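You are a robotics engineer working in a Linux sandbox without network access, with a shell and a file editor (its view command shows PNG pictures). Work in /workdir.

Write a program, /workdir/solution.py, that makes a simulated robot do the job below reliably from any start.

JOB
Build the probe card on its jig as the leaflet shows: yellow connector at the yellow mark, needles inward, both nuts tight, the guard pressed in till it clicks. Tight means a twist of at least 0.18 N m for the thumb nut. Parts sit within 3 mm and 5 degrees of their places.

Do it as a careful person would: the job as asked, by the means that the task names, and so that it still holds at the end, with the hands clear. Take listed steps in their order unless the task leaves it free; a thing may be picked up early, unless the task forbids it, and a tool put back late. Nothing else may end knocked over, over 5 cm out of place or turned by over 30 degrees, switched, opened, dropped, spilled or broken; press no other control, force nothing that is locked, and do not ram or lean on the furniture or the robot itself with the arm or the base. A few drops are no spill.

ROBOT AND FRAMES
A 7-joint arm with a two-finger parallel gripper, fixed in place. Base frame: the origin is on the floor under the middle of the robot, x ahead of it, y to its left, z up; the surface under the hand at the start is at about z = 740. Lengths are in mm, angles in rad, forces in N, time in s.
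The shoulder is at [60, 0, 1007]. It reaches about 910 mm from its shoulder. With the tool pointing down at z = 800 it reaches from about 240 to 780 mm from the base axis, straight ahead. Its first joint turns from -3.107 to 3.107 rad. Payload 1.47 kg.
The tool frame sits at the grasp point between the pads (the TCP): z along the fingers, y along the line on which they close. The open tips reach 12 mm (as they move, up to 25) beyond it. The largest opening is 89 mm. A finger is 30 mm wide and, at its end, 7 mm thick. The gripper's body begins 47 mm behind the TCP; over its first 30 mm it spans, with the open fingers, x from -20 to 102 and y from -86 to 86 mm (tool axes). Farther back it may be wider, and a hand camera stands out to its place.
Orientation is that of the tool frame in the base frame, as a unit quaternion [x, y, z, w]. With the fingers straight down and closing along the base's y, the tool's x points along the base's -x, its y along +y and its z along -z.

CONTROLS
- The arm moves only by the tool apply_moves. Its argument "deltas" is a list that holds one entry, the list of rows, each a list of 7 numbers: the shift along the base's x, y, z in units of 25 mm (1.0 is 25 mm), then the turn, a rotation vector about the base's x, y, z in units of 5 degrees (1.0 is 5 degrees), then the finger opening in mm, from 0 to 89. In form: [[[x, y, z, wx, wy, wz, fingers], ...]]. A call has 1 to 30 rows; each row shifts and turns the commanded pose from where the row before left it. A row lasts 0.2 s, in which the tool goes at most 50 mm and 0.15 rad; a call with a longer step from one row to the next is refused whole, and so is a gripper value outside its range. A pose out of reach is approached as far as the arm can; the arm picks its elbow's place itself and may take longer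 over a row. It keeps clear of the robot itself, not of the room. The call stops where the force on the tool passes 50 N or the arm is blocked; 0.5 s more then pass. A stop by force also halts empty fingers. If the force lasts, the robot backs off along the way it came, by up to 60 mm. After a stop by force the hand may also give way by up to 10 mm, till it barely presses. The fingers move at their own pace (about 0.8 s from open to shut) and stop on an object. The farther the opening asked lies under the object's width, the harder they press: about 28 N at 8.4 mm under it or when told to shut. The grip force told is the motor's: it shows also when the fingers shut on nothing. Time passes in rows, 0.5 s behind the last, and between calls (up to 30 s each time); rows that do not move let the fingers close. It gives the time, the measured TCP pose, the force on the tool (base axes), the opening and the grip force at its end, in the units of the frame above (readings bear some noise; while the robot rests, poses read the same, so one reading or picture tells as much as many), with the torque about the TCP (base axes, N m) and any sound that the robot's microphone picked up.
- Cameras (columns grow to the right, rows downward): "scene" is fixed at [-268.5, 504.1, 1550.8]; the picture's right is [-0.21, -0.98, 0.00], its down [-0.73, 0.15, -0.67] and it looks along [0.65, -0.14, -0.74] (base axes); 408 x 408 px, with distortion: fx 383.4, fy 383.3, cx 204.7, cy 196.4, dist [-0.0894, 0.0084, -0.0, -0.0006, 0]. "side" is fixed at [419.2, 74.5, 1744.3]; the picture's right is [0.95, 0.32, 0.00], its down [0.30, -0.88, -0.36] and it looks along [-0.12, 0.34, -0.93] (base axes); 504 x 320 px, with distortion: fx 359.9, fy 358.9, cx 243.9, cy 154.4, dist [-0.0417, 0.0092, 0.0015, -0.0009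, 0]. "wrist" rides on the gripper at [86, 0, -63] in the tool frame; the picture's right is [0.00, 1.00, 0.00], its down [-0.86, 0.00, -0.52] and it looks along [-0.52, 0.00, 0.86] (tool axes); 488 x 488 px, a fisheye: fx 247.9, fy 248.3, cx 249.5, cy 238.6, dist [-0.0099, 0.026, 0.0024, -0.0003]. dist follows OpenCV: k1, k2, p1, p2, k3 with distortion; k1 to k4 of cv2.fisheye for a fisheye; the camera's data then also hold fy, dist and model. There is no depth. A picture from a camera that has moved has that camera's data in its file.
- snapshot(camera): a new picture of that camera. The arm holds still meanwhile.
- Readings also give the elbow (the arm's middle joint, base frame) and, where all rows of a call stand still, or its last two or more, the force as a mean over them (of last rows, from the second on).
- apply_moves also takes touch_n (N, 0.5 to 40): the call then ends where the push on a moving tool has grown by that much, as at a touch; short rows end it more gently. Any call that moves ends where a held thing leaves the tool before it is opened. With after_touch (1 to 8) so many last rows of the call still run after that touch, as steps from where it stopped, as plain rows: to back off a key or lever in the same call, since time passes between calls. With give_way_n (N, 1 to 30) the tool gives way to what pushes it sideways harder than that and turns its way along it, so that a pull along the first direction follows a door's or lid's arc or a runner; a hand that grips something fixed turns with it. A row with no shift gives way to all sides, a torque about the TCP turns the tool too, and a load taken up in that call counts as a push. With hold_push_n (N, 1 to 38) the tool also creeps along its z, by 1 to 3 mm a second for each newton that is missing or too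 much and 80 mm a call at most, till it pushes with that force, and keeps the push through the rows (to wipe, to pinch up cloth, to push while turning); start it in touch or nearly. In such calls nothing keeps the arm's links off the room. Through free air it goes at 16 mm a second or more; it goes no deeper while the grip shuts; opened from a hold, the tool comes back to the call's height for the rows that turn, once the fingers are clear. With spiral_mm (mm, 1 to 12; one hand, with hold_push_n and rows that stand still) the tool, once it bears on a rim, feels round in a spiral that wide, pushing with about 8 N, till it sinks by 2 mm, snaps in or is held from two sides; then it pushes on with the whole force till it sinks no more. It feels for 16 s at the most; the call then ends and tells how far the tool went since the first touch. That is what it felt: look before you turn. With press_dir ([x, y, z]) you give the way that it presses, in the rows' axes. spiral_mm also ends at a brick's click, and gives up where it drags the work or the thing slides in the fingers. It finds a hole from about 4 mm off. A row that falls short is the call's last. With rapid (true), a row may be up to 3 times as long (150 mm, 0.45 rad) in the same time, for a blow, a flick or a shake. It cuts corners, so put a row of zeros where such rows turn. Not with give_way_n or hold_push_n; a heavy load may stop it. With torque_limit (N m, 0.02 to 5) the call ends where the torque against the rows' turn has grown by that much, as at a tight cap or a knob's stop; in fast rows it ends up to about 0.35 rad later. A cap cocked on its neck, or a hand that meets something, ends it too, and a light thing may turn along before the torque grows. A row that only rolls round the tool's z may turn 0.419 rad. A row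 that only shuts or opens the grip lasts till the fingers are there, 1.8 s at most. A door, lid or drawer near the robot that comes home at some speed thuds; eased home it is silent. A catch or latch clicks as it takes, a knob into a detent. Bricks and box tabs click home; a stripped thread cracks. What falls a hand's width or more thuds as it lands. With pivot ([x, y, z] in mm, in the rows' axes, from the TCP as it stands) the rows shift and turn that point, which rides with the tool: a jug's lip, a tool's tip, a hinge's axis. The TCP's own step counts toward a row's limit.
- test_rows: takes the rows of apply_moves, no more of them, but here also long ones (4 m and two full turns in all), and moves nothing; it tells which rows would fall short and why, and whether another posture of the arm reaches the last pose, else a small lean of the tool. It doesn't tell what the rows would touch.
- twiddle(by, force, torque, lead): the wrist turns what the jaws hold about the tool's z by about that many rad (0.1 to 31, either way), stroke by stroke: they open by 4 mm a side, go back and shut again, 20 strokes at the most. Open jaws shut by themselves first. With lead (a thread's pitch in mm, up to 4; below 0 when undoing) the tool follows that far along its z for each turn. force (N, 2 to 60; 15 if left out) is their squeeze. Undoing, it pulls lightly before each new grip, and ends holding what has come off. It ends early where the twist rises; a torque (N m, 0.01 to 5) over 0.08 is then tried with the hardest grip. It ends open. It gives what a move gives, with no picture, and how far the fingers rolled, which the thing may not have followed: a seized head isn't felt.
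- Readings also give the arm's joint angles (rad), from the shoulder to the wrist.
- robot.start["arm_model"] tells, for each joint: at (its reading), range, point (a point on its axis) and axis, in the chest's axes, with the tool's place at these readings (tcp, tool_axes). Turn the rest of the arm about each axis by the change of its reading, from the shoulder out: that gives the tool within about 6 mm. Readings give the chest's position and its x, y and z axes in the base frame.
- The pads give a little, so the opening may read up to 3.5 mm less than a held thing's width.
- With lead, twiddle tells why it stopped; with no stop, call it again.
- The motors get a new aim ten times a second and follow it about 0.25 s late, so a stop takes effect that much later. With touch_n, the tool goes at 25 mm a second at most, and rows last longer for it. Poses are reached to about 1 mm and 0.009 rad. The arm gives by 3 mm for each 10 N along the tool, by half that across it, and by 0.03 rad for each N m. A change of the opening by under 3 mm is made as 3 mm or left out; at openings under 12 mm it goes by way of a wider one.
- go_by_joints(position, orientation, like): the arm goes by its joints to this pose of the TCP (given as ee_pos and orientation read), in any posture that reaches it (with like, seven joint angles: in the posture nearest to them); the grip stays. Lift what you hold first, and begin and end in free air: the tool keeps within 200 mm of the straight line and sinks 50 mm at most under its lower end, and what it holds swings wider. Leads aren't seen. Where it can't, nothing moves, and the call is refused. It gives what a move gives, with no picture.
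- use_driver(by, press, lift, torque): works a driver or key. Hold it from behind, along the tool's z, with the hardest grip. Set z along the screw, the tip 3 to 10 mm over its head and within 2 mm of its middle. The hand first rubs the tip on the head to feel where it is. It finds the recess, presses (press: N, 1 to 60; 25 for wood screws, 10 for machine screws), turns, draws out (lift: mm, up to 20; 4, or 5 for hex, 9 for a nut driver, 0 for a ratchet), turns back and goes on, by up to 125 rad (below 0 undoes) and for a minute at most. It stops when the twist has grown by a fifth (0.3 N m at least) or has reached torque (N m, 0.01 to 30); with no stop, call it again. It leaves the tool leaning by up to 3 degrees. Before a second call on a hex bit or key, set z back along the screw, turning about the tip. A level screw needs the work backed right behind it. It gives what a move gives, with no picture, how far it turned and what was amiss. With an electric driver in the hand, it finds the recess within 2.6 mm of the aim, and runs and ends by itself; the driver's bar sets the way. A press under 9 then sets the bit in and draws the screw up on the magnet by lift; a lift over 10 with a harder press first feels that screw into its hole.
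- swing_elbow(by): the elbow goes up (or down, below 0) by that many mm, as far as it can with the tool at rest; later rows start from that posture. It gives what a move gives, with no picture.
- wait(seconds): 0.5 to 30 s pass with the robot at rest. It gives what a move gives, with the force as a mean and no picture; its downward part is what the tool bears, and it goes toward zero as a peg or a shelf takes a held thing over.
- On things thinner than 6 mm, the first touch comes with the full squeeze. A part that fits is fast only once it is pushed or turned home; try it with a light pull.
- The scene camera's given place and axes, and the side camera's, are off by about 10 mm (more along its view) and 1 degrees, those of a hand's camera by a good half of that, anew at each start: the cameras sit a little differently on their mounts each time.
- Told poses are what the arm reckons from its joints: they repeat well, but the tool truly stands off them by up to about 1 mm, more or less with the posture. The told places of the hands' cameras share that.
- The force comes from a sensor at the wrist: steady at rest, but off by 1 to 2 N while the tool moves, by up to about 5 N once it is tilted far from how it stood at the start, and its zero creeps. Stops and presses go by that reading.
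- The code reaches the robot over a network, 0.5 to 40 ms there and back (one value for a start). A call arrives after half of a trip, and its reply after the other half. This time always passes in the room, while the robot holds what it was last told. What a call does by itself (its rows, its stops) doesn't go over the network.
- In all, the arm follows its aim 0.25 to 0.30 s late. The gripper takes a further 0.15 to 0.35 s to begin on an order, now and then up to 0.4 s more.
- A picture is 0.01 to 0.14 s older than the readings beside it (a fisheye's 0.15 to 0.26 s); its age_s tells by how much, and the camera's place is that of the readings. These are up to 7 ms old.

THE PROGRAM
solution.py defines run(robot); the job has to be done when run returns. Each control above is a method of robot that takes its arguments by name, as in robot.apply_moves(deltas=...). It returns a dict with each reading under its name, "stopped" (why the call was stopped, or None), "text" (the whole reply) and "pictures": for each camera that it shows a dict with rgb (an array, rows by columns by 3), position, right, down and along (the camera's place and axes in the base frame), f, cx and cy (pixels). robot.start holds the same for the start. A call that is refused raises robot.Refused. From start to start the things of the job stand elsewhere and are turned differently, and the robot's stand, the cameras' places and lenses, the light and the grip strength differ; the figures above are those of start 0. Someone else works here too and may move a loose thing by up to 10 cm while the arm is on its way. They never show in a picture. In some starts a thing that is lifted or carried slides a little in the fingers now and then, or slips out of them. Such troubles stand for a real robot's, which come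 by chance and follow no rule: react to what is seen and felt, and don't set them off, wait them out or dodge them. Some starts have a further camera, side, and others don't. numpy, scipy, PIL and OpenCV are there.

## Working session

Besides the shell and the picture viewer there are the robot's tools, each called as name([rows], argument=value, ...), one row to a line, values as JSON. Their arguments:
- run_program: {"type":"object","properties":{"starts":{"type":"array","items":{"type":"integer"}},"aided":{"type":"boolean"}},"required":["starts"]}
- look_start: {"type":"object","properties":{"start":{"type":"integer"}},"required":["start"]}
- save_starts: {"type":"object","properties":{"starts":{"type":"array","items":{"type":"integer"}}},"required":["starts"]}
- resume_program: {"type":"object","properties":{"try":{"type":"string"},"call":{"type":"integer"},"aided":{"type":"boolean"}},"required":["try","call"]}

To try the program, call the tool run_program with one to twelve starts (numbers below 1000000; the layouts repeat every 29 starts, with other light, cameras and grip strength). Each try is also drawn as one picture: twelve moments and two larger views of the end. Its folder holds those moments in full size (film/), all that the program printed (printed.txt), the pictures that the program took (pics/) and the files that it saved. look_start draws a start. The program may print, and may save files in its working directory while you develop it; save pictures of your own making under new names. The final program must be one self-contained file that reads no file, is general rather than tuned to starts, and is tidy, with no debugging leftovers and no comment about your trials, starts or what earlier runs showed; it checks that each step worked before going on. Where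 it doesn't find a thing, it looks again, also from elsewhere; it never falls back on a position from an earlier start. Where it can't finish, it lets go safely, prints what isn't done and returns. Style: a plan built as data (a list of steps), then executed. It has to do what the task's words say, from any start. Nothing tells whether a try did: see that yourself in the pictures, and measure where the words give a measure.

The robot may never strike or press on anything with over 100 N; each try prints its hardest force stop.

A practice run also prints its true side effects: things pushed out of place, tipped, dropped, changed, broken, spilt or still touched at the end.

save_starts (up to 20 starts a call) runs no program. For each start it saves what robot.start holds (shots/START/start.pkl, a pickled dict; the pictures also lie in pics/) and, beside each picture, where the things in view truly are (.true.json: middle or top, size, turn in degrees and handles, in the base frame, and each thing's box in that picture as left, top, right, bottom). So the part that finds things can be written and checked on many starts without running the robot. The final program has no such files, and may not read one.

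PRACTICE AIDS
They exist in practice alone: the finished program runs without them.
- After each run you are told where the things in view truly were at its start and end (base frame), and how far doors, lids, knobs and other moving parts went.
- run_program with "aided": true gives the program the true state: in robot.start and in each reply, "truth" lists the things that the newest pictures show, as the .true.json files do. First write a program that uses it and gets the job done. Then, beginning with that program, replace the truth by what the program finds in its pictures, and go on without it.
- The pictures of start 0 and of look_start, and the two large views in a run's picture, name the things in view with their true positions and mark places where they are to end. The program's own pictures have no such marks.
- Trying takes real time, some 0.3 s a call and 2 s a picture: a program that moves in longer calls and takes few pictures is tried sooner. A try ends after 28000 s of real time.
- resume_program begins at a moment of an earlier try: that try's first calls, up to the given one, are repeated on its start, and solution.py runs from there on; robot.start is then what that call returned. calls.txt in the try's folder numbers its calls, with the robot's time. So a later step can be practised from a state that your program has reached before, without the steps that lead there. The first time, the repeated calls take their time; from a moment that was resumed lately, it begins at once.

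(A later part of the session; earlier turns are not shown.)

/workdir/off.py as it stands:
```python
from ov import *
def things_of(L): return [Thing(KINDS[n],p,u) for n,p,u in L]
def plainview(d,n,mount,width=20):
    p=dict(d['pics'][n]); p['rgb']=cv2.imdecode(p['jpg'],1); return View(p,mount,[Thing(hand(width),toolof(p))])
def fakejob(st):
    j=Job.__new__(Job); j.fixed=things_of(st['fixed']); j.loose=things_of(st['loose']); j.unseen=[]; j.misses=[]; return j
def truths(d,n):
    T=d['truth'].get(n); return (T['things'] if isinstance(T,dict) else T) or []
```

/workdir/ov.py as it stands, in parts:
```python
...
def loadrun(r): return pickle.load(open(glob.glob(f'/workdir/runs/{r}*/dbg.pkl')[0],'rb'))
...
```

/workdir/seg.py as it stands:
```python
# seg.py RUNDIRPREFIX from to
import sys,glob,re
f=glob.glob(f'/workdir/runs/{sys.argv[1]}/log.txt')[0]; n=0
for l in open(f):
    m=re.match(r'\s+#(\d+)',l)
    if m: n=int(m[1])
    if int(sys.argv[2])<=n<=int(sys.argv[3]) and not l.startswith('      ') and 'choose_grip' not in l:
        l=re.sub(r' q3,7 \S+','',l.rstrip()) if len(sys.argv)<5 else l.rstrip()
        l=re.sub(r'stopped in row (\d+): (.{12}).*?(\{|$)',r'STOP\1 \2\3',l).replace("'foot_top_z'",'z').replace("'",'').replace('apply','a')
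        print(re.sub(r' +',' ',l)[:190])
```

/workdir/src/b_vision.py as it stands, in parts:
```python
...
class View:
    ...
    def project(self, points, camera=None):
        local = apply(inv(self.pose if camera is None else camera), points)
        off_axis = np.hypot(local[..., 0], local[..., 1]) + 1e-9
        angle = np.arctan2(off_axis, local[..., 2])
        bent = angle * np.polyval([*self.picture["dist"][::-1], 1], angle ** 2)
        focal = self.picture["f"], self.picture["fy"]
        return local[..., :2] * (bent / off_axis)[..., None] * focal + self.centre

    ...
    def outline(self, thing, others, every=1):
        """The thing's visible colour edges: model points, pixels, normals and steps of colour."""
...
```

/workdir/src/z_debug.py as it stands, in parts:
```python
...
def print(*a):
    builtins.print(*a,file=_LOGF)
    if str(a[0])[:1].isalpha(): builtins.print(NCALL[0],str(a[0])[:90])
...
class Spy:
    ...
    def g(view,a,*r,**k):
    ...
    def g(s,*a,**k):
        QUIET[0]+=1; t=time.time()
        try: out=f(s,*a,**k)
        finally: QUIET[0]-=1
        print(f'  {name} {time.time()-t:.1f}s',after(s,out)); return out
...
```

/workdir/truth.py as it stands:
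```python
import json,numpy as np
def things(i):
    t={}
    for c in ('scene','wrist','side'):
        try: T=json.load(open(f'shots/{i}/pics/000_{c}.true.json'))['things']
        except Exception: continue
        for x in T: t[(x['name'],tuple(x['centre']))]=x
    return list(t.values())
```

run_program(starts=[0,1,2,3,4,5], aided=true)

```text
start 0: the program ran to its end; ended at 1219 s after 539 calls; force stops 0; side effects: none; picture: runs/028_start0/film.png
truly, at the start (base frame, mm): probe board middle [244.0, 630.0, 751.0], turned 54.0 degrees; red probe middle [186.0, 457.0, 749.0], turned 35.0 degrees; white probe middle [416.0, 307.0, 749.0], turned -152.0 degrees; red probe middle [191.0, 393.0, 749.0], turned 49.0 degrees; white probe middle [430.0, 145.0, 749.0], turned 131.0 degrees; red probe middle [154.0, 513.0, 749.0], turned 33.0 degrees; white probe middle [419.0, 240.0, 749.0], turned 8.0 degrees; red probe middle [110.0, 547.0, 749.0], turned 48.0 degrees; white probe middle [502.0, 185.0, 749.0], turned -11.0 degrees; clamp ring middle [603.0, 313.0, 744.0], turned -169.0 degrees; thumb nut middle [239.0, 436.0, 747.0], turned 79.0 degrees; thumb nut middle [326.0, 275.0, 747.0], turned 169.0 degrees; needle guard middle [290.0, 359.0, 753.0], turned 116.0 degrees
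truly, at the end (base frame, mm): probe board middle [407.0, 465.0, 765.0], turned -45.0 degrees; red probe middle [415.0, 489.0, 766.0], turned 67.0 degrees; white probe middle [390.0, 489.0, 766.0], turned 112.0 degrees; red probe middle [432.0, 447.0, 766.0], turned -22.0 degrees; white probe middle [373.0, 448.0, 766.0], turned -158.0 degrees; red probe middle [373.0, 472.0, 766.0], turned 157.0 degrees; white probe middle [432.0, 472.0, 766.0], turned 22.0 degrees; red probe middle [390.0, 430.0, 766.0], turned -113.0 degrees; white probe middle [414.0, 431.0, 766.0], turned -68.0 degrees; clamp ring middle [403.0, 460.0, 780.0], turned 135.0 degrees; thumb nut middle [340.0, 307.0, 753.0], turned 78.0 degrees; thumb nut middle [460.0, 403.0, 797.0], turned 152.0 degrees; needle guard middle [290.0, 359.0, 753.0], turned 116.0 degrees; probe card leaflet middle [588.0, 676.0, 873.0], turned -39.0 degrees; paste pot middle [120.0, 728.0, 758.0], turned -45.0 degrees
85 red probe 4: the fingers closed to 0 mm on the red probe
169 white probe 4: CHAOS 8/19
228 thumb nut 1: CHAOS 9/18
275 thumb nut 2: no thumb nut lies ready
307 thumb nut 2: no thumb nut lies ready
342 thumb nut 2: no thumb nut lies ready
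374 thumb nut 2: no thumb nut lies ready
408 thumb nut 2: no thumb nut lies ready
440 thumb nut 2: no thumb nut lies ready
472 thumb nut 2: no thumb nut lies ready
505 thumb nut 2: no thumb nut lies ready
538 thumb nut 2: no thumb nut lies ready
538 Stopped: given up after 9 attempts. Not done: thumb nut 2, guard into the ring.
539 END calls 539 pics 201 real 1498s

start 1: the program ran to its end; ended at 957 s after 454 calls; force stops 0; side effects: none; picture: runs/028_start1/film.png
truly, at the start (base frame, mm): probe board middle [426.0, 583.0, 751.0], turned 39.0 degrees; red probe middle [348.0, 444.0, 749.0], turned -28.0 degrees; white probe middle [490.0, 124.0, 749.0], turned 142.0 degrees; red probe middle [401.0, 353.0, 749.0], turned -29.0 degrees; white probe middle [579.0, 152.0, 749.0], turned 14.0 degrees; red probe middle [270.0, 387.0, 749.0], turned -47.0 degrees; white probe middle [645.0, 93.0, 749.0], turned -110.0 degrees; red probe middle [269.0, 474.0, 749.0], turned -70.0 degrees; white probe middle [579.0, 60.0, 749.0], turned 118.0 degrees; clamp ring middle [694.0, 247.0, 744.0], turned 93.0 degrees; thumb nut middle [324.0, 314.0, 747.0], turned 86.0 degrees; thumb nut middle [370.0, 247.0, 747.0], turned -113.0 degrees; needle guard middle [465.0, 232.0, 753.0], turned -135.0 degrees; paste pot middle [262.0, 658.0, 758.0], turned -45.0 degrees
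truly, at the end (base frame, mm): probe board middle [549.0, 394.0, 765.0], turned -45.0 degrees; red probe middle [573.0, 377.0, 766.0], turned -22.0 degrees; white probe middle [515.0, 377.0, 766.0], turned -158.0 degrees; red probe middle [532.0, 360.0, 766.0], turned -113.0 degrees; white probe middle [573.0, 401.0, 766.0], turned 22.0 degrees; red probe middle [556.0, 418.0, 766.0], turned 68.0 degrees; white probe middle [556.0, 359.0, 766.0], turned -68.0 degrees; white probe middle [532.0, 418.0, 766.0], turned 112.0 degrees; clamp ring middle [544.0, 389.0, 780.0], turned -45.0 degrees; thumb nut middle [601.0, 332.0, 797.0], turned 72.0 degrees; thumb nut middle [488.0, 446.0, 797.0], turned -159.0 degrees; needle guard middle [544.0, 389.0, 790.0], turned -139.0 degrees; probe card leaflet middle [738.0, 627.0, 873.0], turned -36.0 degrees; paste pot middle [262.0, 658.0, 758.0], turned -45.0 degrees
32 board onto the studs: CHAOS 17/36
128 red probe 4: no red probe lies ready
225 clamp ring onto the studs: CHAOS 4/29
262 thumb nut 1: CHAOS 6/19
322 thumb nut 2: no thumb nut lies ready
347 thumb nut 2: the fingers closed to 0 mm on the thumb nut
375 thumb nut 2: CHAOS 5/14
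418 guard into the ring: CHAOS 11/15
454 END calls 454 pics 144 real 1130s

start 2: the program ran to its end; ended at 1479 s after 631 calls; force stops 0; side effects: none; picture: runs/028_start2/film.png
truly, at the start (base frame, mm): probe board middle [352.0, 620.0, 751.0], turned 54.0 degrees; red probe middle [258.0, 413.0, 749.0], turned -67.0 degrees; white probe middle [508.0, 209.0, 749.0], turned 25.0 degrees; red probe middle [292.0, 470.0, 749.0], turned 72.0 degrees; white probe middle [474.0, 314.0, 749.0], turned -52.0 degrees; red probe middle [221.0, 458.0, 749.0], turned -149.0 degrees; white probe middle [562.0, 179.0, 749.0], turned 50.0 degrees; red probe middle [194.0, 512.0, 749.0], turned -100.0 degrees; white probe middle [643.0, 144.0, 749.0], turned 95.0 degrees; clamp ring middle [681.0, 291.0, 744.0], turned 45.0 degrees; thumb nut middle [439.0, 290.0, 747.0], turned -171.0 degrees; thumb nut middle [641.0, 370.0, 747.0], turned -155.0 degrees; needle guard middle [358.0, 380.0, 753.0], turned -122.0 degrees
truly, at the end (base frame, mm): probe board middle [513.0, 429.0, 765.0], turned -45.0 degrees; red probe middle [538.0, 412.0, 766.0], turned -24.0 degrees; white probe middle [479.0, 412.0, 766.0], turned -157.0 degrees; red probe middle [521.0, 453.0, 766.0], turned 68.0 degrees; white probe middle [537.0, 437.0, 766.0], turned 21.0 degrees; red probe middle [496.0, 395.0, 766.0], turned -113.0 degrees; white probe middle [497.0, 453.0, 766.0], turned 112.0 degrees; red probe middle [480.0, 436.0, 766.0], turned 157.0 degrees; white probe middle [521.0, 395.0, 766.0], turned -68.0 degrees; clamp ring middle [509.0, 424.0, 780.0], turned -45.0 degrees; thumb nut middle [452.0, 480.0, 791.0], turned -13.0 degrees; thumb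 nut middle [566.0, 368.0, 797.0], turned -168.0 degrees; needle guard middle [509.0, 424.0, 790.0], turned -148.0 degrees; probe card leaflet middle [737.0, 533.0, 873.0], turned -46.0 degrees; paste pot middle [226.0, 693.0, 758.0], turned -45.0 degrees
117 white probe 2: CHAOS 14/21
140 white probe 2: the fingers met something over the white probe
240 white probe 4: CHAOS 18/40
solution.py:1150: UserWarning: Gimbal lock detected. Setting third angle to zero since it is not possible to uniquely determine all angles.
  self.grasp(thing, goal, width, leeway=5)
323 clamp ring onto the studs: CHAOS 21/47
354 clamp ring onto the studs: the fingers met something over the thumb nut
376 clamp ring onto the studs: the fingers met something over the thumb nut
398 clamp ring onto the studs: the fingers met something over the thumb nut
420 clamp ring onto the studs: the fingers met something over the thumb nut
480 thumb nut 2: no thumb nut lies ready
508 thumb nut 2: CHAOS 3/16
548 thumb nut 2: the thumb nut is not seen in its place
595 guard into the ring: CHAOS 4/14
631 END calls 631 pics 199 real 2305s

start 3: the program ran to its end; ended at 1259 s after 537 calls; force stops 0; side effects: none; picture: runs/028_start3/film.png
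truly, at the start (base frame, mm): probe board middle [370.0, 593.0, 751.0], turned 41.0 degrees; red probe middle [338.0, 432.0, 749.0], turned 105.0 degrees; white probe middle [582.0, 213.0, 749.0], turned -23.0 degrees; red probe middle [257.0, 425.0, 749.0], turned 158.0 degrees; white probe middle [482.0, 164.0, 749.0], turned -83.0 degrees; red probe middle [216.0, 535.0, 749.0], turned 170.0 degrees; white probe middle [544.0, 133.0, 749.0], turned -164.0 degrees; red probe middle [177.0, 453.0, 749.0], turned -158.0 degrees; white probe middle [632.0, 137.0, 749.0], turned 61.0 degrees; clamp ring middle [713.0, 299.0, 744.0], turned 164.0 degrees; thumb nut middle [346.0, 320.0, 747.0], turned -140.0 degrees; thumb nut middle [556.0, 278.0, 747.0], turned 81.0 degrees; needle guard middle [412.0, 275.0, 753.0], turned -131.0 degrees
truly, at the end (base frame, mm): probe board middle [515.0, 429.0, 765.0], turned -45.0 degrees; red probe middle [539.0, 413.0, 766.0], turned -23.0 degrees; white probe middle [539.0, 436.0, 766.0], turned 22.0 degrees; red probe middle [522.0, 453.0, 766.0], turned 68.0 degrees; white probe middle [497.0, 454.0, 766.0], turned 112.0 degrees; red probe middle [481.0, 437.0, 766.0], turned 158.0 degrees; white probe middle [481.0, 413.0, 766.0], turned -157.0 degrees; red probe middle [497.0, 395.0, 766.0], turned -113.0 degrees; white probe middle [522.0, 394.0, 766.0], turned -68.0 degrees; clamp ring middle [510.0, 424.0, 780.0], turned -45.0 degrees; thumb nut middle [566.0, 368.0, 797.0], turned -157.0 degrees; thumb nut middle [453.0, 481.0, 791.0], turned 139.0 degrees; needle guard middle [510.0, 424.0, 790.0], turned -108.0 degrees; probe card leaflet middle [626.0, 696.0, 873.0], turned -51.0 degrees; paste pot middle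 [226.0, 693.0, 758.0], turned -45.0 degrees
32 board onto the studs: CHAOS 22/35
95 red probe 2: CHAOS 8/22
152 red probe 4: CHAOS 15/24
209 white probe 2: CHAOS 5/24
312 clamp ring onto the studs: CHAOS 20/36
369 clamp ring onto the studs: the clamp ring is not where it was seen
454 thumb nut 2: no thumb nut lies ready
482 thumb nut 2: CHAOS 11/20
537 END calls 537 pics 172 real 1737s

start 4: the program ran to its end; ended at 1015 s after 474 calls; force stops 0; side effects: none; picture: runs/028_start4/film.png
truly, at the start (base frame, mm): probe board middle [386.0, 579.0, 751.0], turned -58.0 degrees; red probe middle [290.0, 362.0, 749.0], turned -131.0 degrees; white probe middle [420.0, 151.0, 749.0], turned -21.0 degrees; red probe middle [336.0, 441.0, 749.0], turned -62.0 degrees; white probe middle [554.0, 154.0, 749.0], turned 33.0 degrees; red probe middle [258.0, 436.0, 749.0], turned 73.0 degrees; white probe middle [561.0, 67.0, 749.0], turned 100.0 degrees; red probe middle [188.0, 464.0, 749.0], turned -126.0 degrees; white probe middle [686.0, 121.0, 749.0], turned -169.0 degrees; clamp ring middle [668.0, 260.0, 744.0], turned 42.0 degrees; thumb nut middle [348.0, 230.0, 747.0], turned -96.0 degrees; thumb nut middle [472.0, 190.0, 747.0], turned -158.0 degrees; needle guard middle [353.0, 331.0, 753.0], turned 133.0 degrees
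truly, at the end (base frame, mm): probe board middle [514.0, 359.0, 765.0], turned -45.0 degrees; red probe middle [521.0, 383.0, 766.0], turned 67.0 degrees; white probe middle [497.0, 383.0, 766.0], turned 113.0 degrees; red probe middle [538.0, 342.0, 766.0], turned -23.0 degrees; white probe middle [539.0, 366.0, 766.0], turned 22.0 degrees; red probe middle [497.0, 325.0, 766.0], turned -113.0 degrees; white probe middle [522.0, 325.0, 766.0], turned -68.0 degrees; red probe middle [480.0, 366.0, 766.0], turned 157.0 degrees; white probe middle [480.0, 342.0, 766.0], turned -157.0 degrees; clamp ring middle [510.0, 354.0, 780.0], turned -45.0 degrees; thumb nut middle [452.0, 410.0, 797.0], turned -47.0 degrees; thumb nut middle [566.0, 297.0, 797.0], turned -139.0 degrees; needle guard middle [510.0, 354.0, 790.0], turned 112.0 degrees; probe card leaflet middle [682.0, 614.0, 873.0], turned -43.0 degrees; paste pot middle [226.0, 622.0, 758.0], turned -45.0 degrees
58 red probe 2: the part has slipped out of the fingers
solution.py:1150: UserWarning: Gimbal lock detected. Setting third angle to zero since it is not possible to uniquely determine all angles.
  self.grasp(thing, goal, width, leeway=5)
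193 red probe 4: no red probe lies ready
262 white probe 3: CHAOS 10/23
287 white probe 3: the fingers closed to 0 mm on the white probe
398 thumb nut 2: CHAOS 11/17
438 guard into the ring: the part has slipped out of the fingers
474 END calls 474 pics 136 real 1152s

start 5: the program ran to its end; ended at 1478 s after 626 calls; force stops 0; side effects: none; picture: runs/028_start5/film.png
truly, at the start (base frame, mm): probe board middle [312.0, 623.0, 751.0], turned -49.0 degrees; red probe middle [224.0, 399.0, 749.0], turned 28.0 degrees; white probe middle [390.0, 217.0, 749.0], turned 90.0 degrees; red probe middle [165.0, 528.0, 749.0], turned 31.0 degrees; white probe middle [538.0, 240.0, 749.0], turned -55.0 degrees; red probe middle [192.0, 497.0, 749.0], turned 23.0 degrees; white probe middle [441.0, 148.0, 749.0], turned 46.0 degrees; red probe middle [118.0, 472.0, 749.0], turned -175.0 degrees; white probe middle [516.0, 123.0, 749.0], turned 128.0 degrees; clamp ring middle [655.0, 329.0, 744.0], turned -46.0 degrees; thumb nut middle [253.0, 478.0, 747.0], turned -121.0 degrees; thumb nut middle [391.0, 311.0, 747.0], turned -19.0 degrees; needle guard middle [268.0, 333.0, 753.0], turned -54.0 degrees
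truly, at the end (base frame, mm): probe board middle [443.0, 429.0, 765.0], turned -45.0 degrees; red probe middle [468.0, 412.0, 766.0], turned -23.0 degrees; white probe middle [409.0, 412.0, 766.0], turned -158.0 degrees; red probe middle [426.0, 394.0, 766.0], turned -112.0 degrees; white probe middle [426.0, 452.0, 766.0], turned 112.0 degrees; red probe middle [409.0, 436.0, 766.0], turned 158.0 degrees; white probe middle [450.0, 395.0, 766.0], turned -68.0 degrees; red probe middle [451.0, 453.0, 766.0], turned 67.0 degrees; white probe middle [468.0, 436.0, 766.0], turned 22.0 degrees; clamp ring middle [438.0, 424.0, 780.0], turned 135.0 degrees; thumb nut middle [375.0, 419.0, 770.0], turned -88.0 degrees; thumb nut middle [495.0, 368.0, 797.0], turned -44.0 degrees; needle guard middle [268.0, 333.0, 753.0], turned -54.0 degrees; probe card leaflet middle [646.0, 639.0, 873.0], turned -52.0 degrees; paste pot middle [155.0, 694.0, 758.0], turned -45.0 degrees
45 red probe 1: the part has slipped out of the fingers
solution.py:1150: UserWarning: Gimbal lock detected. Setting third angle to zero since it is not possible to uniquely determine all angles.
  self.grasp(thing, goal, width, leeway=5)
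134 red probe 2: the red probe is not where it was seen
267 clamp ring onto the studs: CHAOS 11/19
310 thumb nut 1: CHAOS 11/21
357 thumb nut 2: no thumb nut lies ready
390 thumb nut 2: no thumb nut lies ready
425 thumb nut 2: no thumb nut lies ready
457 thumb nut 2: no thumb nut lies ready
491 thumb nut 2: no thumb nut lies ready
524 thumb nut 2: no thumb nut lies ready
556 thumb nut 2: no thumb nut lies ready
590 thumb nut 2: no thumb nut lies ready
625 thumb nut 2: no thumb nut lies ready
625 Stopped: given up after 9 attempts. Not done: thumb nut 2, guard into the ring.
626 END calls 626 pics 223 real 1873s
```

```bash
cd /workdir && export PYTHONPATH=.:$PYTHONPATH && grep -E '^==|^[a-zA-Z]|examine|grasp|strays' runs/028_start1/log.txt | cut -c1-230 | head -90
```

```text
== board onto the studs after call 23 t=41.3
  grasp board [-80.   0.  30.  90.   0. 180.] twist -69 tilt 0 strain 0.0
board onto the studs: CHAOS 17/36
  strays board near [487.63 350.39 820.26] 0.4s [439.38 347.36 761.02]
  strays board near [487.63 350.39 820.26] 0.1s [459.57 346.24 764.97]
  examine 31.3s ('board', np.float64(0.9), array([462.05, 350.74, 757.33,   0.66,   0.96,  -0.46]), 'tilt', 1, 'elev', np.float64(15.2), "TRUE [0.85 0.16 0.25] {'yaw': 0.0, 'tilt': 1, 'foot_top_z': [756.0, 780.0]}")
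  strays red probe near [410.56 346.86 749.42] 0.9s [283.89 382.19 742.67] [348.56 445.86 754.  ] [366.56 434.86 758.  ]
  strays red probe near [283.89 382.19 742.67] 0.0s [283.6  375.91 758.  ]
  examine 28.4s ('red probe', np.float64(0.83), array([277.18, 378.36, 740.18, -47.52,  -0.54,  -0.65]), 'tilt', 1, 'elev', np.float64(0.0), "TRUE [ 0.37  0.44 -0.07] {'yaw': -47.0, 'tilt': 0, 'foot_top_z': [740.0, 758.0]}")
  strays red probe near [348.56 445.86 754.  ] 0.1s [356.06 444.73 755.25]
  examine 26.8s ('red probe', np.float64(0.91), array([357.27, 438.89, 740.19, -28.59,  -0.66,   0.3 ]), 'tilt', 1, 'elev', np.float64(0.0), "TRUE [ 1.02  0.1  -0.07] {'yaw': -28.0, 'tilt': 0, 'foot_top_z': [740.0, 758.0]}")
  strays red probe near [366.56 434.86 758.  ] 0.1s [350.96 446.06 758.4 ] [358.19 442.31 758.36]
  examine 28.4s ('red probe', np.float64(0.9), array([357.11, 438.59, 740.02, -28.52,   0.05,  -0.13]), 'tilt', 0, 'elev', np.float64(0.0), "TRUE [ 0.91  0.38 -0.03] {'yaw': -28.0, 'tilt': 0, 'foot_top_z': [740.0, 758.0]}")
  grasp board [ -80.    0.   30.   90.    0. -180.] twist -43 tilt 1 strain 0.0
== red probe 1 after call 86 t=227.4
  grasp red probe [ -0.    0.   32.5  -0.    0.  180. ] twist 85 tilt 0 strain 0.0
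== red probe 2 after call 99 t=247.7
  grasp red probe [ -0.   -0.   32.5  -0.    0.  180. ] twist 108 tilt 0 strain 0.1
== red probe 3 after call 114 t=278.8
  grasp red probe [   0.     0.    32.5 -180.     0.  -180. ] twist -45 tilt 0 strain 0.0
== red probe 4 after call 128 t=301.0
red probe 4: no red probe lies ready
  strays red probe near [410.56 346.86 749.42] 1.0s [409.21 347.53 752.4 ] [514.56 326.86 756.  ] [427.89 234.19 750.67]
  strays red probe near [409.21 347.53 752.4 ] 0.0s [408.88 347.43 751.7 ]
  examine 16.8s ('red probe', np.float64(0.89), array([408.99, 346.85, 740.03, -28.31,   0.11,   0.07]), 'tilt', 0, 'elev', np.float64(0.0), "TRUE [ 1.12  0.28 -0.05] {'yaw': -28.0, 'tilt': 0, 'foot_top_z': [740.0, 758.0]}")
  grasp red probe [  0.    0.   32.5 180.    0.  180. ] twist -107 tilt 0 strain 0.1
== white probe 1 after call 160 t=357.4
  grasp white probe [  2.61  -0.    33.93  -0.     6.   180.  ] twist 2 tilt 6 strain 0.0
== white probe 2 after call 173 t=377.7
  grasp white probe [   2.61   -0.     33.93 -180.     -6.   -180.  ] twist 70 tilt 6 strain 0.0
== white probe 3 after call 188 t=417.7
  grasp white probe [   0.    -0.    32.5 -180.     0.  -180. ] twist 55 tilt 0 strain 0.0
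== white probe 4 after call 202 t=456.0
  grasp white probe [   0.    -0.    32.5 -180.     0.  -180. ] twist -63 tilt 0 strain 0.0
== clamp ring onto the studs after call 216 t=485.5
  grasp clamp ring [ 28.85  28.85  26.5  -45.     0.   180.  ] twist -23 tilt 0 strain 1.8
clamp ring onto the studs: CHAOS 4/29
  grasp clamp ring [  0.  -40.8  26.5  -0.    0.  180. ] twist -71 tilt 0 strain 1.8
== thumb nut 1 after call 253 t=555.6
  grasp thumb nut [  0.   -0.   30.5  45.    0.  180. ] twist -10 tilt 0 strain 0.0
thumb nut 1: CHAOS 6/19
  strays thumb nut near [478.12 287.94 812.79] 1.7s [455.47 281.45 750.83] [634.95 389.59 758.71] [538.92 382.34 768.4 ]
  strays thumb nut near [455.47 281.45 750.83] 0.1s [452.34 278.73 752.49]
  examine 14.9s ('thumb nut', np.float64(0.72), array([456.09, 276.14, 742.07, -10.81,  -2.43, -18.61]), 'tilt', 19, 'elev', np.float64(0.0), "TRUE [ 0.65  0.62 -0.  ] {'yaw': -111.0, 'tilt': 20, 'foot_top_z': [736.0, 762.0]}")
  grasp thumb nut [  0.62  -5.66  31.1  105.   -43.   177.38] twist -57 tilt 24 strain 0.0
  strays thumb nut near [408.62 320.22 779.29] 0.0s
  examine 13.1s ('thumb nut', np.float64(0.0), array([408.62, 320.22, 740.  ,   0.  ,   0.  ,   0.  ]), 'tilt', 0, 'elev', np.float64(0.0), "TRUE [-24.62 -60.22  -0.5 ] {'yaw': 8.0, 'tilt': 180, 'foot_top_z': [740.0, 755.0]}")
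  strays thumb nut near [634.95 389.59 758.71] 0.1s [631.9  382.38 757.  ]
  examine 21.5s ('thumb nut', np.float64(0.36), array([634.27, 397.13, 744.  ,  72.61, -37.97,  -6.59]), 'tilt', 38, 'elev', np.float64(0.0), "TRUE [-160.3   181.72  143.27] {'yaw': 8.0, 'tilt': 180, 'foot_top_z': [740.0, 755.0]}"
  strays thumb nut near [538.92 382.34 768.4 ] 0.1s [542.37 385.68 765.33]
  examine 23.1s ('thumb nut', np.float64(0.35), array([524.55, 374.26, 757.5 , 134.89, -55.08,  20.04]), 'tilt', 57, 'elev', np.float64(10.0), "TRUE [  1.83 162.13 -88.94] {'yaw': 8.0, 'tilt': 180, 'foot_top_z': [740.0, 755.0]}")
  grasp thumb nut [  0.    0.   30.5  45.    0.  180. ] twist 5 tilt 0 strain 0.0
== thumb nut 2 after call 322 t=706.7
thumb nut 2: no thumb nut lies ready
  strays thumb nut near [408.62 320.22 779.29] 2.4s [379.78 262.82 746.91] [633.29 390.64 756.92] [544.32 478.5  758.31]
  strays thumb nut near [379.78 262.82 746.91] 0.0s [382.75 260.71 749.4 ] [347.91 230.9  778.4 ] [396.03 239.57 794.5 ]
  examine 14.7s ('thumb nut', np.float64(0.79), array([382.94, 259.6 , 740.08, -14.93,  -0.42,  -0.62]), 'tilt', 1, 'elev', np.float64(0.0), "TRUE [ 0.97  0.58 -0.59] {'yaw': 8.0, 'tilt': 180, 'foot_top_z': [740.0, 755.0]}")
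  grasp thumb nut [  0.    0.   30.5  60.    0.  180. ] twist -7 tilt 1 strain 0.0
thumb nut 2: the fingers closed to 0 mm on the thumb nut
  strays thumb nut near [385.2  261.75 747.76] 5.6s [403.27 320.12 748.92] [634.95 385.54 757.79] [549.34 478.21 755.84]
  strays thumb nut near [403.27 320.12 748.92] 0.0s [402.34 319.88 749.38]
  examine 21.3s ('thumb nut', np.float64(0.75), array([402.45, 319.16, 740.11,  -1.46,   0.28,   0.93]), 'tilt', 1, 'elev', np.float64(0.0), "TRUE [ 0.52 -0.04 -0.61] {'yaw': -7.0, 'tilt': 180, 'foot_top_z': [740.0, 755.0]}")
  grasp thumb nut [  0.    0.   30.5  45.    0.  180. ] twist -1 tilt 1 strain 0.0
thumb nut 2: CHAOS 5/14
  strays thumb nut near [455.23 395.65 811.69] 2.1s [424.2  375.54 751.71] [552.76 477.27 759.28] [516.23 462.15 758.  ]
  strays thumb nut near [424.2  375.54 751.71] 0.2s [423.95 375.75 752.44]
  examine 24.2s ('thumb nut', np.float64(0.83), array([424.74, 374.68, 740.29, -12.56,  -2.3 ,  -1.17]), 'tilt', 3, 'elev', np.float64(0.0), "TRUE [ 0.45  0.23 -0.8 ] {'yaw': -160.0, 'tilt': 0, 'foot_top_z': [740.0, 755.0]}")
  grasp thumb nut [  0.    0.   30.5  60.    0.  180. ] twist -1 tilt 3 strain 0.0
== guard into the ring after call 409 t=875.2
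  grasp guard [  0.   0.  39.  30.   0. 180.] twist -2 tilt 0 strain 0.0
guard into the ring: CHAOS 11/15
  strays guard near [543.22 389.41 806.48] 4.6s [537.28 377.23 785.23] [290.96 275.23 766.21] [374.79 185.18 770.53]
  strays guard near [537.28 377.23 785.23] 0.4s [538.17 378.02 773.01]
  examine 21.0s ('guard', np.float64(0.94), array([537.45, 376.26, 782.94,  -1.32,   6.11, -12.93]), 'tilt', 14, 'elev', np.float64(35.2), "TRUE [ 0.98 -0.46  1.51] {'yaw': -125.0, 'tilt': 14, 'foot_top_z': [774.0, 820.0]}")
  grasp guard [ -0.   0.  39.  45.   0. 180.] twist -6 tilt 14 strain 0.0
END calls 454 pics 144 real 1130s
```

View /workdir/runs/028_start1/film.png

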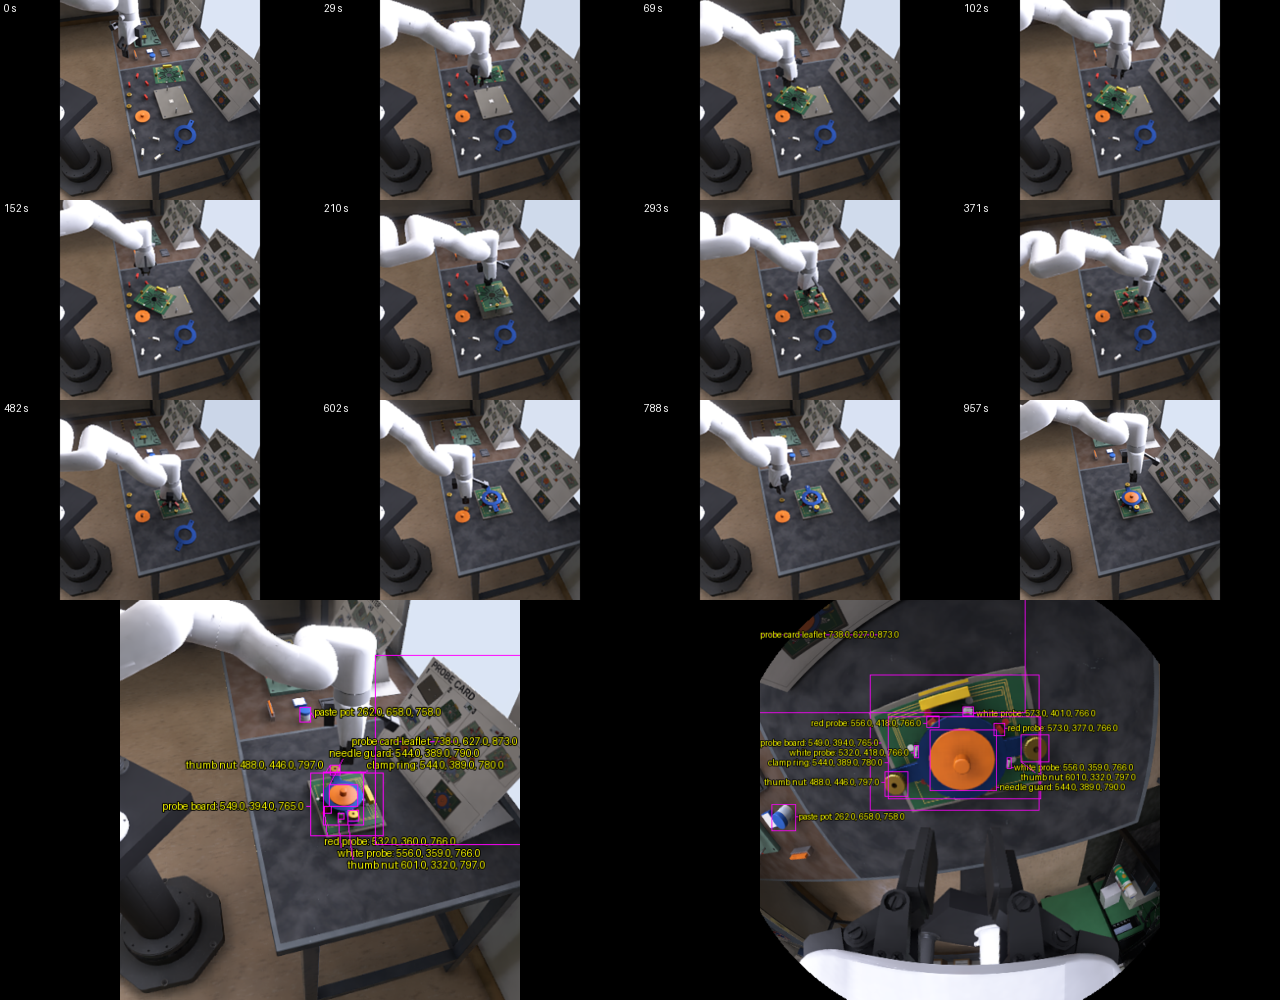

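```bash
cd /workdir && cat > g.sh <<'E'
# g.sh RUNDIR from to : summary lines
awk -v a=$2 -v b=$3 '{ if (match($0,/^ +#[0-9]+/)) {n=substr($1,2)+0} if (n>=a && n<=b && ($0 ~ /^==|^[a-zA-Z]|examine|grasp/ || ($0 ~ /strays/ && S))) print n, $0 }' S=$4 runs/$1/log.txt | sed -E "s/np.float64//g; s/array//; s/'foot_top_z'/z/; s/'//g; s/ +/ /g; s/\.([0-9])[0-9]/.\1/g" | cut -c1-190
E
for s in 0 5; do echo start $s; bash g.sh 028_start$s 215 380 1 | tail -n +1 | grep -v 'probe' | head -32; done
```

```text
start 0
218 == thumb nut 1 after call 219 t=440.7
220 grasp thumb nut [ 0. 0. 30.5 60. 0. 180. ] twist 6 tilt 0 strain 0.0
228 thumb nut 1: CHAOS 9/18
241 strays thumb nut near [394.7 412.1 812.8] 1.3s [337.3 309.1 757.7] [405.3 460.5 773.7] [263.4 154.0 749.7]
247 strays thumb nut near [337.3 309.1 757.7] 0.1s [337.6 307.5 757.9]
247 examine 18.6s (thumb nut, (0.3), ([344. , 306.6, 747.5, -8.4, -43.0, 2.3]), tilt, 43, elev, (3.1), "TRUE [ 0.8 0.0 -0.7] {yaw: 78.0, tilt: 90, z: [738.0, 768.0]}")
254 strays thumb nut near [405.3 460.5 773.7] 0.1s [399.0 455.9 759.8]
254 examine 24.2s (thumb nut, (0.3), ([380.1, 449.4, 752.7, 68.4, -86.2, 86.4]), tilt, 90, elev, (0.0), "TRUE [ -9.4 145.7 16.6] {yaw: 78.0, tilt: 90, z: [738.0, 768.0]}")
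261 strays thumb nut near [263.4 154.0 749.7] 0.1s
261 examine 19.0s (thumb nut, (0.0), ([273.0, 160.7, 742.2, 1.1, -19.5, -5.4]), tilt, 20, elev, (0.0), "TRUE [ 53.6 113.9 -10.7 ] {yaw: 169.0, tilt: 0, z: [740.0, 755.0]}")
263 grasp thumb nut [ 0. 0. 30.5 60. 0. 180. ] twist -15 tilt 0 strain 0.0
274 == thumb nut 2 after call 275 t=555.3
274 thumb nut 2: no thumb nut lies ready
287 strays thumb nut near [394.7 412.1 812.8] 1.4s [338.2 309.3 758.7] [400.8 470.5 768.7] [450.7 392.1 798. ]
293 strays thumb nut near [338.2 309.3 758.7] 0.0s [338.2 307.7 757.9]
293 examine 14.8s (thumb nut, (0.4), ([344.9, 307.2, 745.2, 0.2, -46.7, 2.9]), tilt, 47, elev, (0.0), "TRUE [2.2 0.2 1.4] {yaw: 78.0, tilt: 90, z: [738.0, 768.0]}")
299 strays thumb nut near [400.8 470.5 768.7] 0.1s [397.8 461.0 766.7]
299 examine 16.4s (thumb nut, (0.2), ([ 390.9, 479.7, 770.4, -160.2, -82.4, -140.1 ]), tilt, 96, elev, (16.2), "TRUE [ 21.1 -100.4 21.3] {yaw: 152.0, tilt: 0, z: [789.0, 804.0]}")
306 strays thumb nut near [450.7 392.1 798. ] 0.2s
306 examine 23.5s (thumb nut, (0.9), ([459.2, 403.0, 789.1, 0.7, -0.9, 1.6]), tilt, 2, elev, (48.9), "TRUE [0.9 0.1 0.3] {yaw: 152.0, tilt: 0, z: [789.0, 804.0]}")
306 thumb nut 2: no thumb nut lies ready
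321 strays thumb nut near [394.7 412.1 812.8] 1.2s [337.6 309.6 758.0] [401.9 451.6 775.7] [280.7 244.0 780.2]
327 strays thumb nut near [337.6 309.6 758.0] 0.1s [336.6 308.1 756.3]
327 examine 17.4s (thumb nut, (0.4), ([343.7, 307.2, 745.4, 13.8, -46.8, -9.6]), tilt, 48, elev, (0.0), "TRUE [ 2.9 -0.6 0.4] {yaw: 78.0, tilt: 90, z: [738.0, 768.0]}")
334 strays thumb nut near [401.9 451.6 775.7] 0.1s [397.1 453.9 762.5 ]
334 examine 25.3s (thumb nut, (0.3), ([ 380.1, 449.1, 770.3, -85.6, -85.0, -119.5]), tilt, 92, elev, (17.0), "TRUE [30.9 5.6 83.1] {yaw: 152.0, tilt: 0, z: [789.0, 804.0]}")
341 strays thumb nut near [280.7 244.0 780.2] 0.0s [278.6 212.3 779.3]
341 examine 19.8s (thumb nut, (0.2), ([ 276.6, 207.4, 793.9, -129.9, -84.4, -5.4]), tilt, 85, elev, (41.8), "TRUE [-52.0 -25.9 103.0] {yaw: 78.0, tilt: 90, z: [738.0, 768.0]}")
341 thumb nut 2: no thumb nut lies ready
354 strays thumb nut near [394.7 412.1 812.8] 1.1s [336.6 308. 757.0] [241.2 305.7 786.1] [236.2 279.5 763.0]
360 strays thumb nut near [336.6 308. 757.0] 0.0s [336.5 307.9 756.1]
360 examine 17.6s (thumb nut, (0.3), ([335.9, 306.2, 741.0, -2.9, -7. , -6.0]), tilt, 9, elev, (0.0), "TRUE [ 5.4 -0.2 3.9] {yaw: 78.0, tilt: 90, z: [738.0, 768.0]}")
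start 5
257 == clamp ring onto the studs after call 258 t=556.7
259 grasp clamp ring [ -28.8 28.8 26.5 -135. 0. -180. ] twist 27 tilt 0 strain 1.5
267 clamp ring onto the studs: CHAOS 11/19
280 strays clamp ring near [482.9 404.8 817.1] 0.8s [500.5 381.7 770.9] [156.2 697.1 769.6 ]
286 strays clamp ring near [482.9 404.8 817.1] 0.1s [503.3 377.6 769.8]
286 examine 21.3s (clamp ring, (0.9), ([503.7, 375.7, 766.8, 129.8 , -16.8, 3.2]), tilt, 17, elev, (0.0), "TRUE [-0.1 -0.2 -0.0] {yaw: -50.0, tilt: 17, z: [738.0, 804.0]}")
288 grasp clamp ring [ -0. -40.8 26.5 180. 0. 180. ] twist 89 tilt 17 strain 0.0
300 == thumb nut 1 after call 301 t=655.0
302 grasp thumb nut [ 0. -0. 30.5 60. 0. 180. ] twist 8 tilt 0 strain 0.0
310 thumb nut 1: CHAOS 11/21
323 strays thumb nut near [424.3 399.6 812.2] 1.6s [373.5 418.0 774.2] [443.6 424.7 763.8] [402.3 315.6 754. ]
329 strays thumb nut near [373.5 418.0 774.2] 0.1s [373.8 417.8 774.6 ]
329 examine 19.9s (thumb nut, (0.4), ([381.8, 416.8, 763.8, 2.3, -47.6, -9. ]), tilt, 48, elev, (18.3), "TRUE [0. 1. 1.9] {yaw: -88.0, tilt: 90, z: [752.0, 788.0]}")
336 strays thumb nut near [443.6 424.7 763.8] 0.2s [438.5 426.3 758.7]
336 examine 28.4s (thumb nut, (0.2), ([430.1, 415.8, 759.4, 145.2 , -62.8, 19.3]), tilt, 64, elev, (10.5), "TRUE [ 30.9 15.0 -52. ] {yaw: -88.0, tilt: 90, z: [752.0, 788.0]}")
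343 strays thumb nut near [402.3 315.6 754. ] 0.1s [402.5 310.0 757.2 ]
343 examine 23.2s (thumb nut, (0.3), ([402.4, 304.6, 755.2, -45.9, -75.0, 15.4]), tilt, 76, elev, (4.4), "TRUE [-11.2 -1.0 3.1] {yaw: -19.0, tilt: 0, z: [740.0, 755.0]}")
345 grasp thumb nut [ 0. 0. 30.5 45. 0. 180. ] twist -3 tilt 0 strain 0.0
356 == thumb nut 2 after call 357 t=774.0
356 thumb nut 2: no thumb nut lies ready
369 strays thumb nut near [424.3 399.6 812.2] 2.6s [373.5 417.7 774.4] [441.1 426.8 762.4 ] [486.3 357.6 798. ]
375 strays thumb nut near [373.5 417.7 774.4] 0.1s [373.9 418.2 775.0]
375 examine 26.2s (thumb nut, (0.4), ([381.4, 420.0, 758.7, 25.8, -34.0, -4.0]), tilt, 34, elev, (15.1), "TRUE [1.1 0.9 5.4] {yaw: -88.0, tilt: 90, z: [752.0, 788.0]}")
```

```bash
cd /workdir && python3 seg.py 028_start1 283 300
```

```text
 #283 a11 p[456.4, 280.9, 834.7] w36.1 F[-0.3, -0.9, -0.6]
 grasp thumb nut [ 0.62 -5.66 31.1 105. -43. 177.38] twist -57 tilt 24 strain 0.0
 #284 a2 p[456.7, 281.0, 795.3] w36.1 F[-0.1, -0.7, -0.3]
 #285 a5 {touch_n: 5} p[456.3, 281.3, 773.0] w36.1 F[-0.2, -0.2, -0.6]
 #286 a2 p[456.2, 281.5, 773.1] w25.5 F[-0.3, -0.3, -0.1]
 #287 a30 p[414.2, 324.3, 802.2] w0.0 F[-0.1, -0.4, -0.5] STOP9 the held thi
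 #288 a2 p[414.2, 324.2, 802.3] w10.9 F[0.0, -0.5, -0.4]
 #289 a22 p[408.8, 320.5, 856.6] w19.9 F[0.4, -0.8, 0.3]
 #291 a17 p[409.1, 320.7, 856.9] w19.9 F[0.4, -0.9, 0.2]
 #293 a17 p[409.0, 320.9, 857.2] w19.9 F[0.5, -0.7, 0.2]
 strays thumb nut near [408.62 320.22 779.29] 0.0s
 examine 13.1s (thumb nut, np.float64(0.0), array([408.62, 320.22, 740. , 0. , 0. , 0. ]), tilt, 0, elev, np.float64(0.0), "TRUE [-24.62 -60.22 -0.5 ] {yaw: 8.0, tilt: 180, z: [740.0, 755.0]
 #295 a30 p[633.4, 389.8, 835.2] w19.9 F[0.2, -0.9, -0.3]
 #296 a3 p[633.7, 389.8, 836.3] w19.9 F[0.4, -0.7, 0.3]
 #298 a17 p[633.6, 389.8, 835.9] w19.9 F[0.3, -0.9, 0.4]
 #300 a17 p[633.8, 390.0, 835.7] w19.9 F[0.5, -0.7, 0.3]
 strays thumb nut near [634.95 389.59 758.71] 0.1s [631.9 382.38 757. ]
 examine 21.5s (thumb nut, np.float64(0.36), array([634.27, 397.13, 744. , 72.61, -37.97, -6.59]), tilt, 38, elev, np.float64(0.0), "TRUE [-160.3 181.72 143.27] {yaw: 8.0, tilt: 180, z: [740
```

```bash
cd /workdir && export PYTHONPATH=.:$PYTHONPATH && cat ov.py dev.py | head -70; cat > tmp/crop.py <<'E'
# crop.py RUN x y z half pics... -> appended row images
from off import *
def crops(run,place,pics,half=28,scale=5,things=()):
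    d=loadrun(run); mount=d['states'][min(d['states'])]['mount']; out=[]
    for n in pics:
        v=plainview(d,n,mount); c=v.project(np.array(place,float)); im=v.picture['rgb'][:,:,::-1]
        M=np.array([[scale,0,scale*(half-c[0])],[0,scale,scale*(half-c[1])]],float)
        im=cv2.warpAffine(np.ascontiguousarray(im),M,(2*half*scale,2*half*scale),flags=cv2.INTER_CUBIC)
        for th in things:
            for p in v.outline(th,())[1]: cv2.circle(im,tuple(int(round(x)) for x in M@np.r_[p,1]),1,(0,255,0),-1)
        cv2.putText(im,f'{run} {n}',(3,12),0,.4,(255,255,255)); out.append(im)
    return np.hstack(out)
E
python3 - <<'E'
from tmp.crop import *
for r in ('028_start0','028_start5','028_start1'):
    d=loadrun(r); print(r,[n for n in d['pics'] if 225<n<350])
E
```

```text
# ov.py RUN scale box(or -) pic...   overlays of logged fits
from dev import *
KINDS={k.name:k for k in (JIG,LEAFLET,*HOLDS)}
def loadrun(r): return pickle.load(open(glob.glob(f'/workdir/runs/{r}*/dbg.pkl')[0],'rb'))
def viewof(d,n,e=None):
    p=dict(d['pics'][n]); p['rgb']=cv2.imdecode(p['jpg'],1); es=[x for x in d['log'] if x['n']==n]
    if es: v=View(p,np.eye(4),[Thing(hand(es[0]['width']),es[0]['tool'])]); v.pose=es[0]['cam']
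    else: v=View(p,list(d['states'].values())[0]['mount'],[Thing(hand(20),toolof(p))])
    return v,es
if __name__=='__main__':
    d=loadrun(sys.argv[1]); sc=int(sys.argv[2]); box=None if sys.argv[3]=='-' else list(map(int,sys.argv[3].split(','))); ims=[]
    for n in sys.argv[4:]:
        raw=n.endswith('r'); n=int(n.rstrip('r')); v,es=viewof(d,n); last={e['kind']:e for e in es}
        things=[Thing(KINDS[k],e['after']) for k,e in last.items()]; oth=[Thing(KINDS[k],p) for k,p in (es[-1]['others'] if es else []) if not any(k==t.kind.name and apart(p,t.pose)<8 for t in things)]
        cover=v.cover; v2=v
        im=cv2.resize(v.picture['rgb'],None,fx=sc,fy=sc,interpolation=cv2.INTER_CUBIC)
        for t in ([] if raw else things):
            pts,_,_,_,found=v.measure(t,[o for o in things+oth if o is not t],1.5)
            for u,f in zip(v.project(apply(t.pose,pts)),found): cv2.circle(im,tuple(np.int32(((u+.5)*sc-.5)*16)),12 if sc<3 else 20,(0,255,255) if f else (255,0,255),-1,cv2.LINE_AA,4)
        if box: im=im[box[1]*sc:box[3]*sc,box[0]*sc:box[2]*sc]
        im=np.ascontiguousarray(im[::-1,::-1]); cv2.putText(im,str(n),(4,16),0,.6,(255,255,0),2); ims.append(im)
    save('/workdir/tmp/a.png',tile(ims,min(len(ims),max(1,1960//ims[0].shape[1]))))
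import glob,pickle,json,time,sys
exec(''.join(open(f).read() for f in sorted(glob.glob('/workdir/src/[a-y]_*.py'))))
np.set_printoptions(precision=2,suppress=True,linewidth=200)
from truth import things as true_things
def loadpic(path):
    p=json.load(open(path+'.json')); p['rgb']=cv2.imread(path+'.png')[:,:,::-1].copy(); return p
def toolof(p):
    M=np.eye(4); s,c=0.5165,0.8563; M[:3]=np.column_stack([[0,1,0],[-c,0,-s],[-s,0,c],[86,0,-63.6]])
    T=np.eye(4); T[:3]=np.column_stack([p[k] for k in('right','down','along','position')]); return T@inv(M)
def show(T): return np.r_[T[:3,3],Rotation.from_matrix(T[:3,:3]).as_euler('ZYX',degrees=True)]
def overlay(view,things,sc=2,box=None,others=None,reach=1.5):
    im=cv2.resize(view.picture['rgb'],None,fx=sc,fy=sc,interpolation=cv2.INTER_CUBIC)
    def dot(u,col): cv2.circle(im,tuple(np.int32(((np.clip(u,-999,999)+.5)*sc-.5)*16)),12,col,-1,cv2.LINE_AA,4)
    for h in view.cover:
        for u in view.project(h.points): dot(u,(0,120,255))
    for t in things:
        pts,_,_,_,found=view.measure(t,[o for o in (things if others is None else others) if o is not t],reach)
        for u,f in zip(view.project(apply(t.pose,pts)),found): dot(u,(0,255,255) if f else (255,0,255))
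    if box is not None: im=im[box[1]*sc:box[3]*sc,box[0]*sc:box[2]*sc]
    return np.ascontiguousarray(im[::-1,::-1])
def save(name,rgb): cv2.imwrite(name,np.ascontiguousarray(rgb[:,:,::-1]))
def tile(ims,cols):
    h=max(i.shape[0] for i in ims); w=max(i.shape[1] for i in ims)
    ims=[np.pad(i,((0,h-i.shape[0]),(0,w-i.shape[1]),(0,0))) for i in ims]
    while len(ims)%cols: ims.append(ims[0]*0)
    return np.vstack([np.hstack(ims[i:i+cols]) for i in range(0,len(ims),cols)])
028_start0 [232, 234, 236, 238, 240, 242, 244, 246, 248, 251, 253, 255, 258, 260, 262, 264, 269, 275, 278, 280, 282, 284, 286, 288, 290, 292, 294, 296, 298, 300, 303, 305, 307, 312, 314, 316, 318, 320, 322, 324, 326, 328, 331, 333, 335, 338, 340, 342, 345, 347, 349]
028_start5 [230, 233, 238, 244, 246, 252, 258, 260, 271, 273, 275, 277, 279, 281, 283, 285, 287, 289, 295, 301, 303, 314, 316, 318, 320, 322, 324, 326, 328, 330, 333, 335, 337, 340, 342, 344, 346]
028_start1 [229, 231, 233, 235, 237, 239, 241, 247, 253, 255, 266, 268, 270, 272, 274, 276, 278, 280, 282, 290, 292, 294, 297, 299, 301, 303, 305, 307, 309, 314, 316, 322, 325, 327, 329, 331, 333, 335, 337, 339, 341, 343]
```

```bash
cd /workdir && export PYTHONPATH=.:$PYTHONPATH && python3 - <<'E'
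from tmp.crop import *
rows=[crops('028_start0',(340,307,753),[244,246,248,290,292,294],30,4),crops('028_start5',(375,419,770),[326,328,330,372,374,376] if 372 in loadrun('028_start5')['pics'] else [326,328,330,326,328,330],30,4),
 np.hstack([crops('028_start1',(383,260,747),[339,341,343],30,4),crops('028_start1',(456,277,749),[278,280,282],30,4)])]
cv2.imwrite('tmp/a.png',np.vstack(rows))
E
```

```text
(no output)
```

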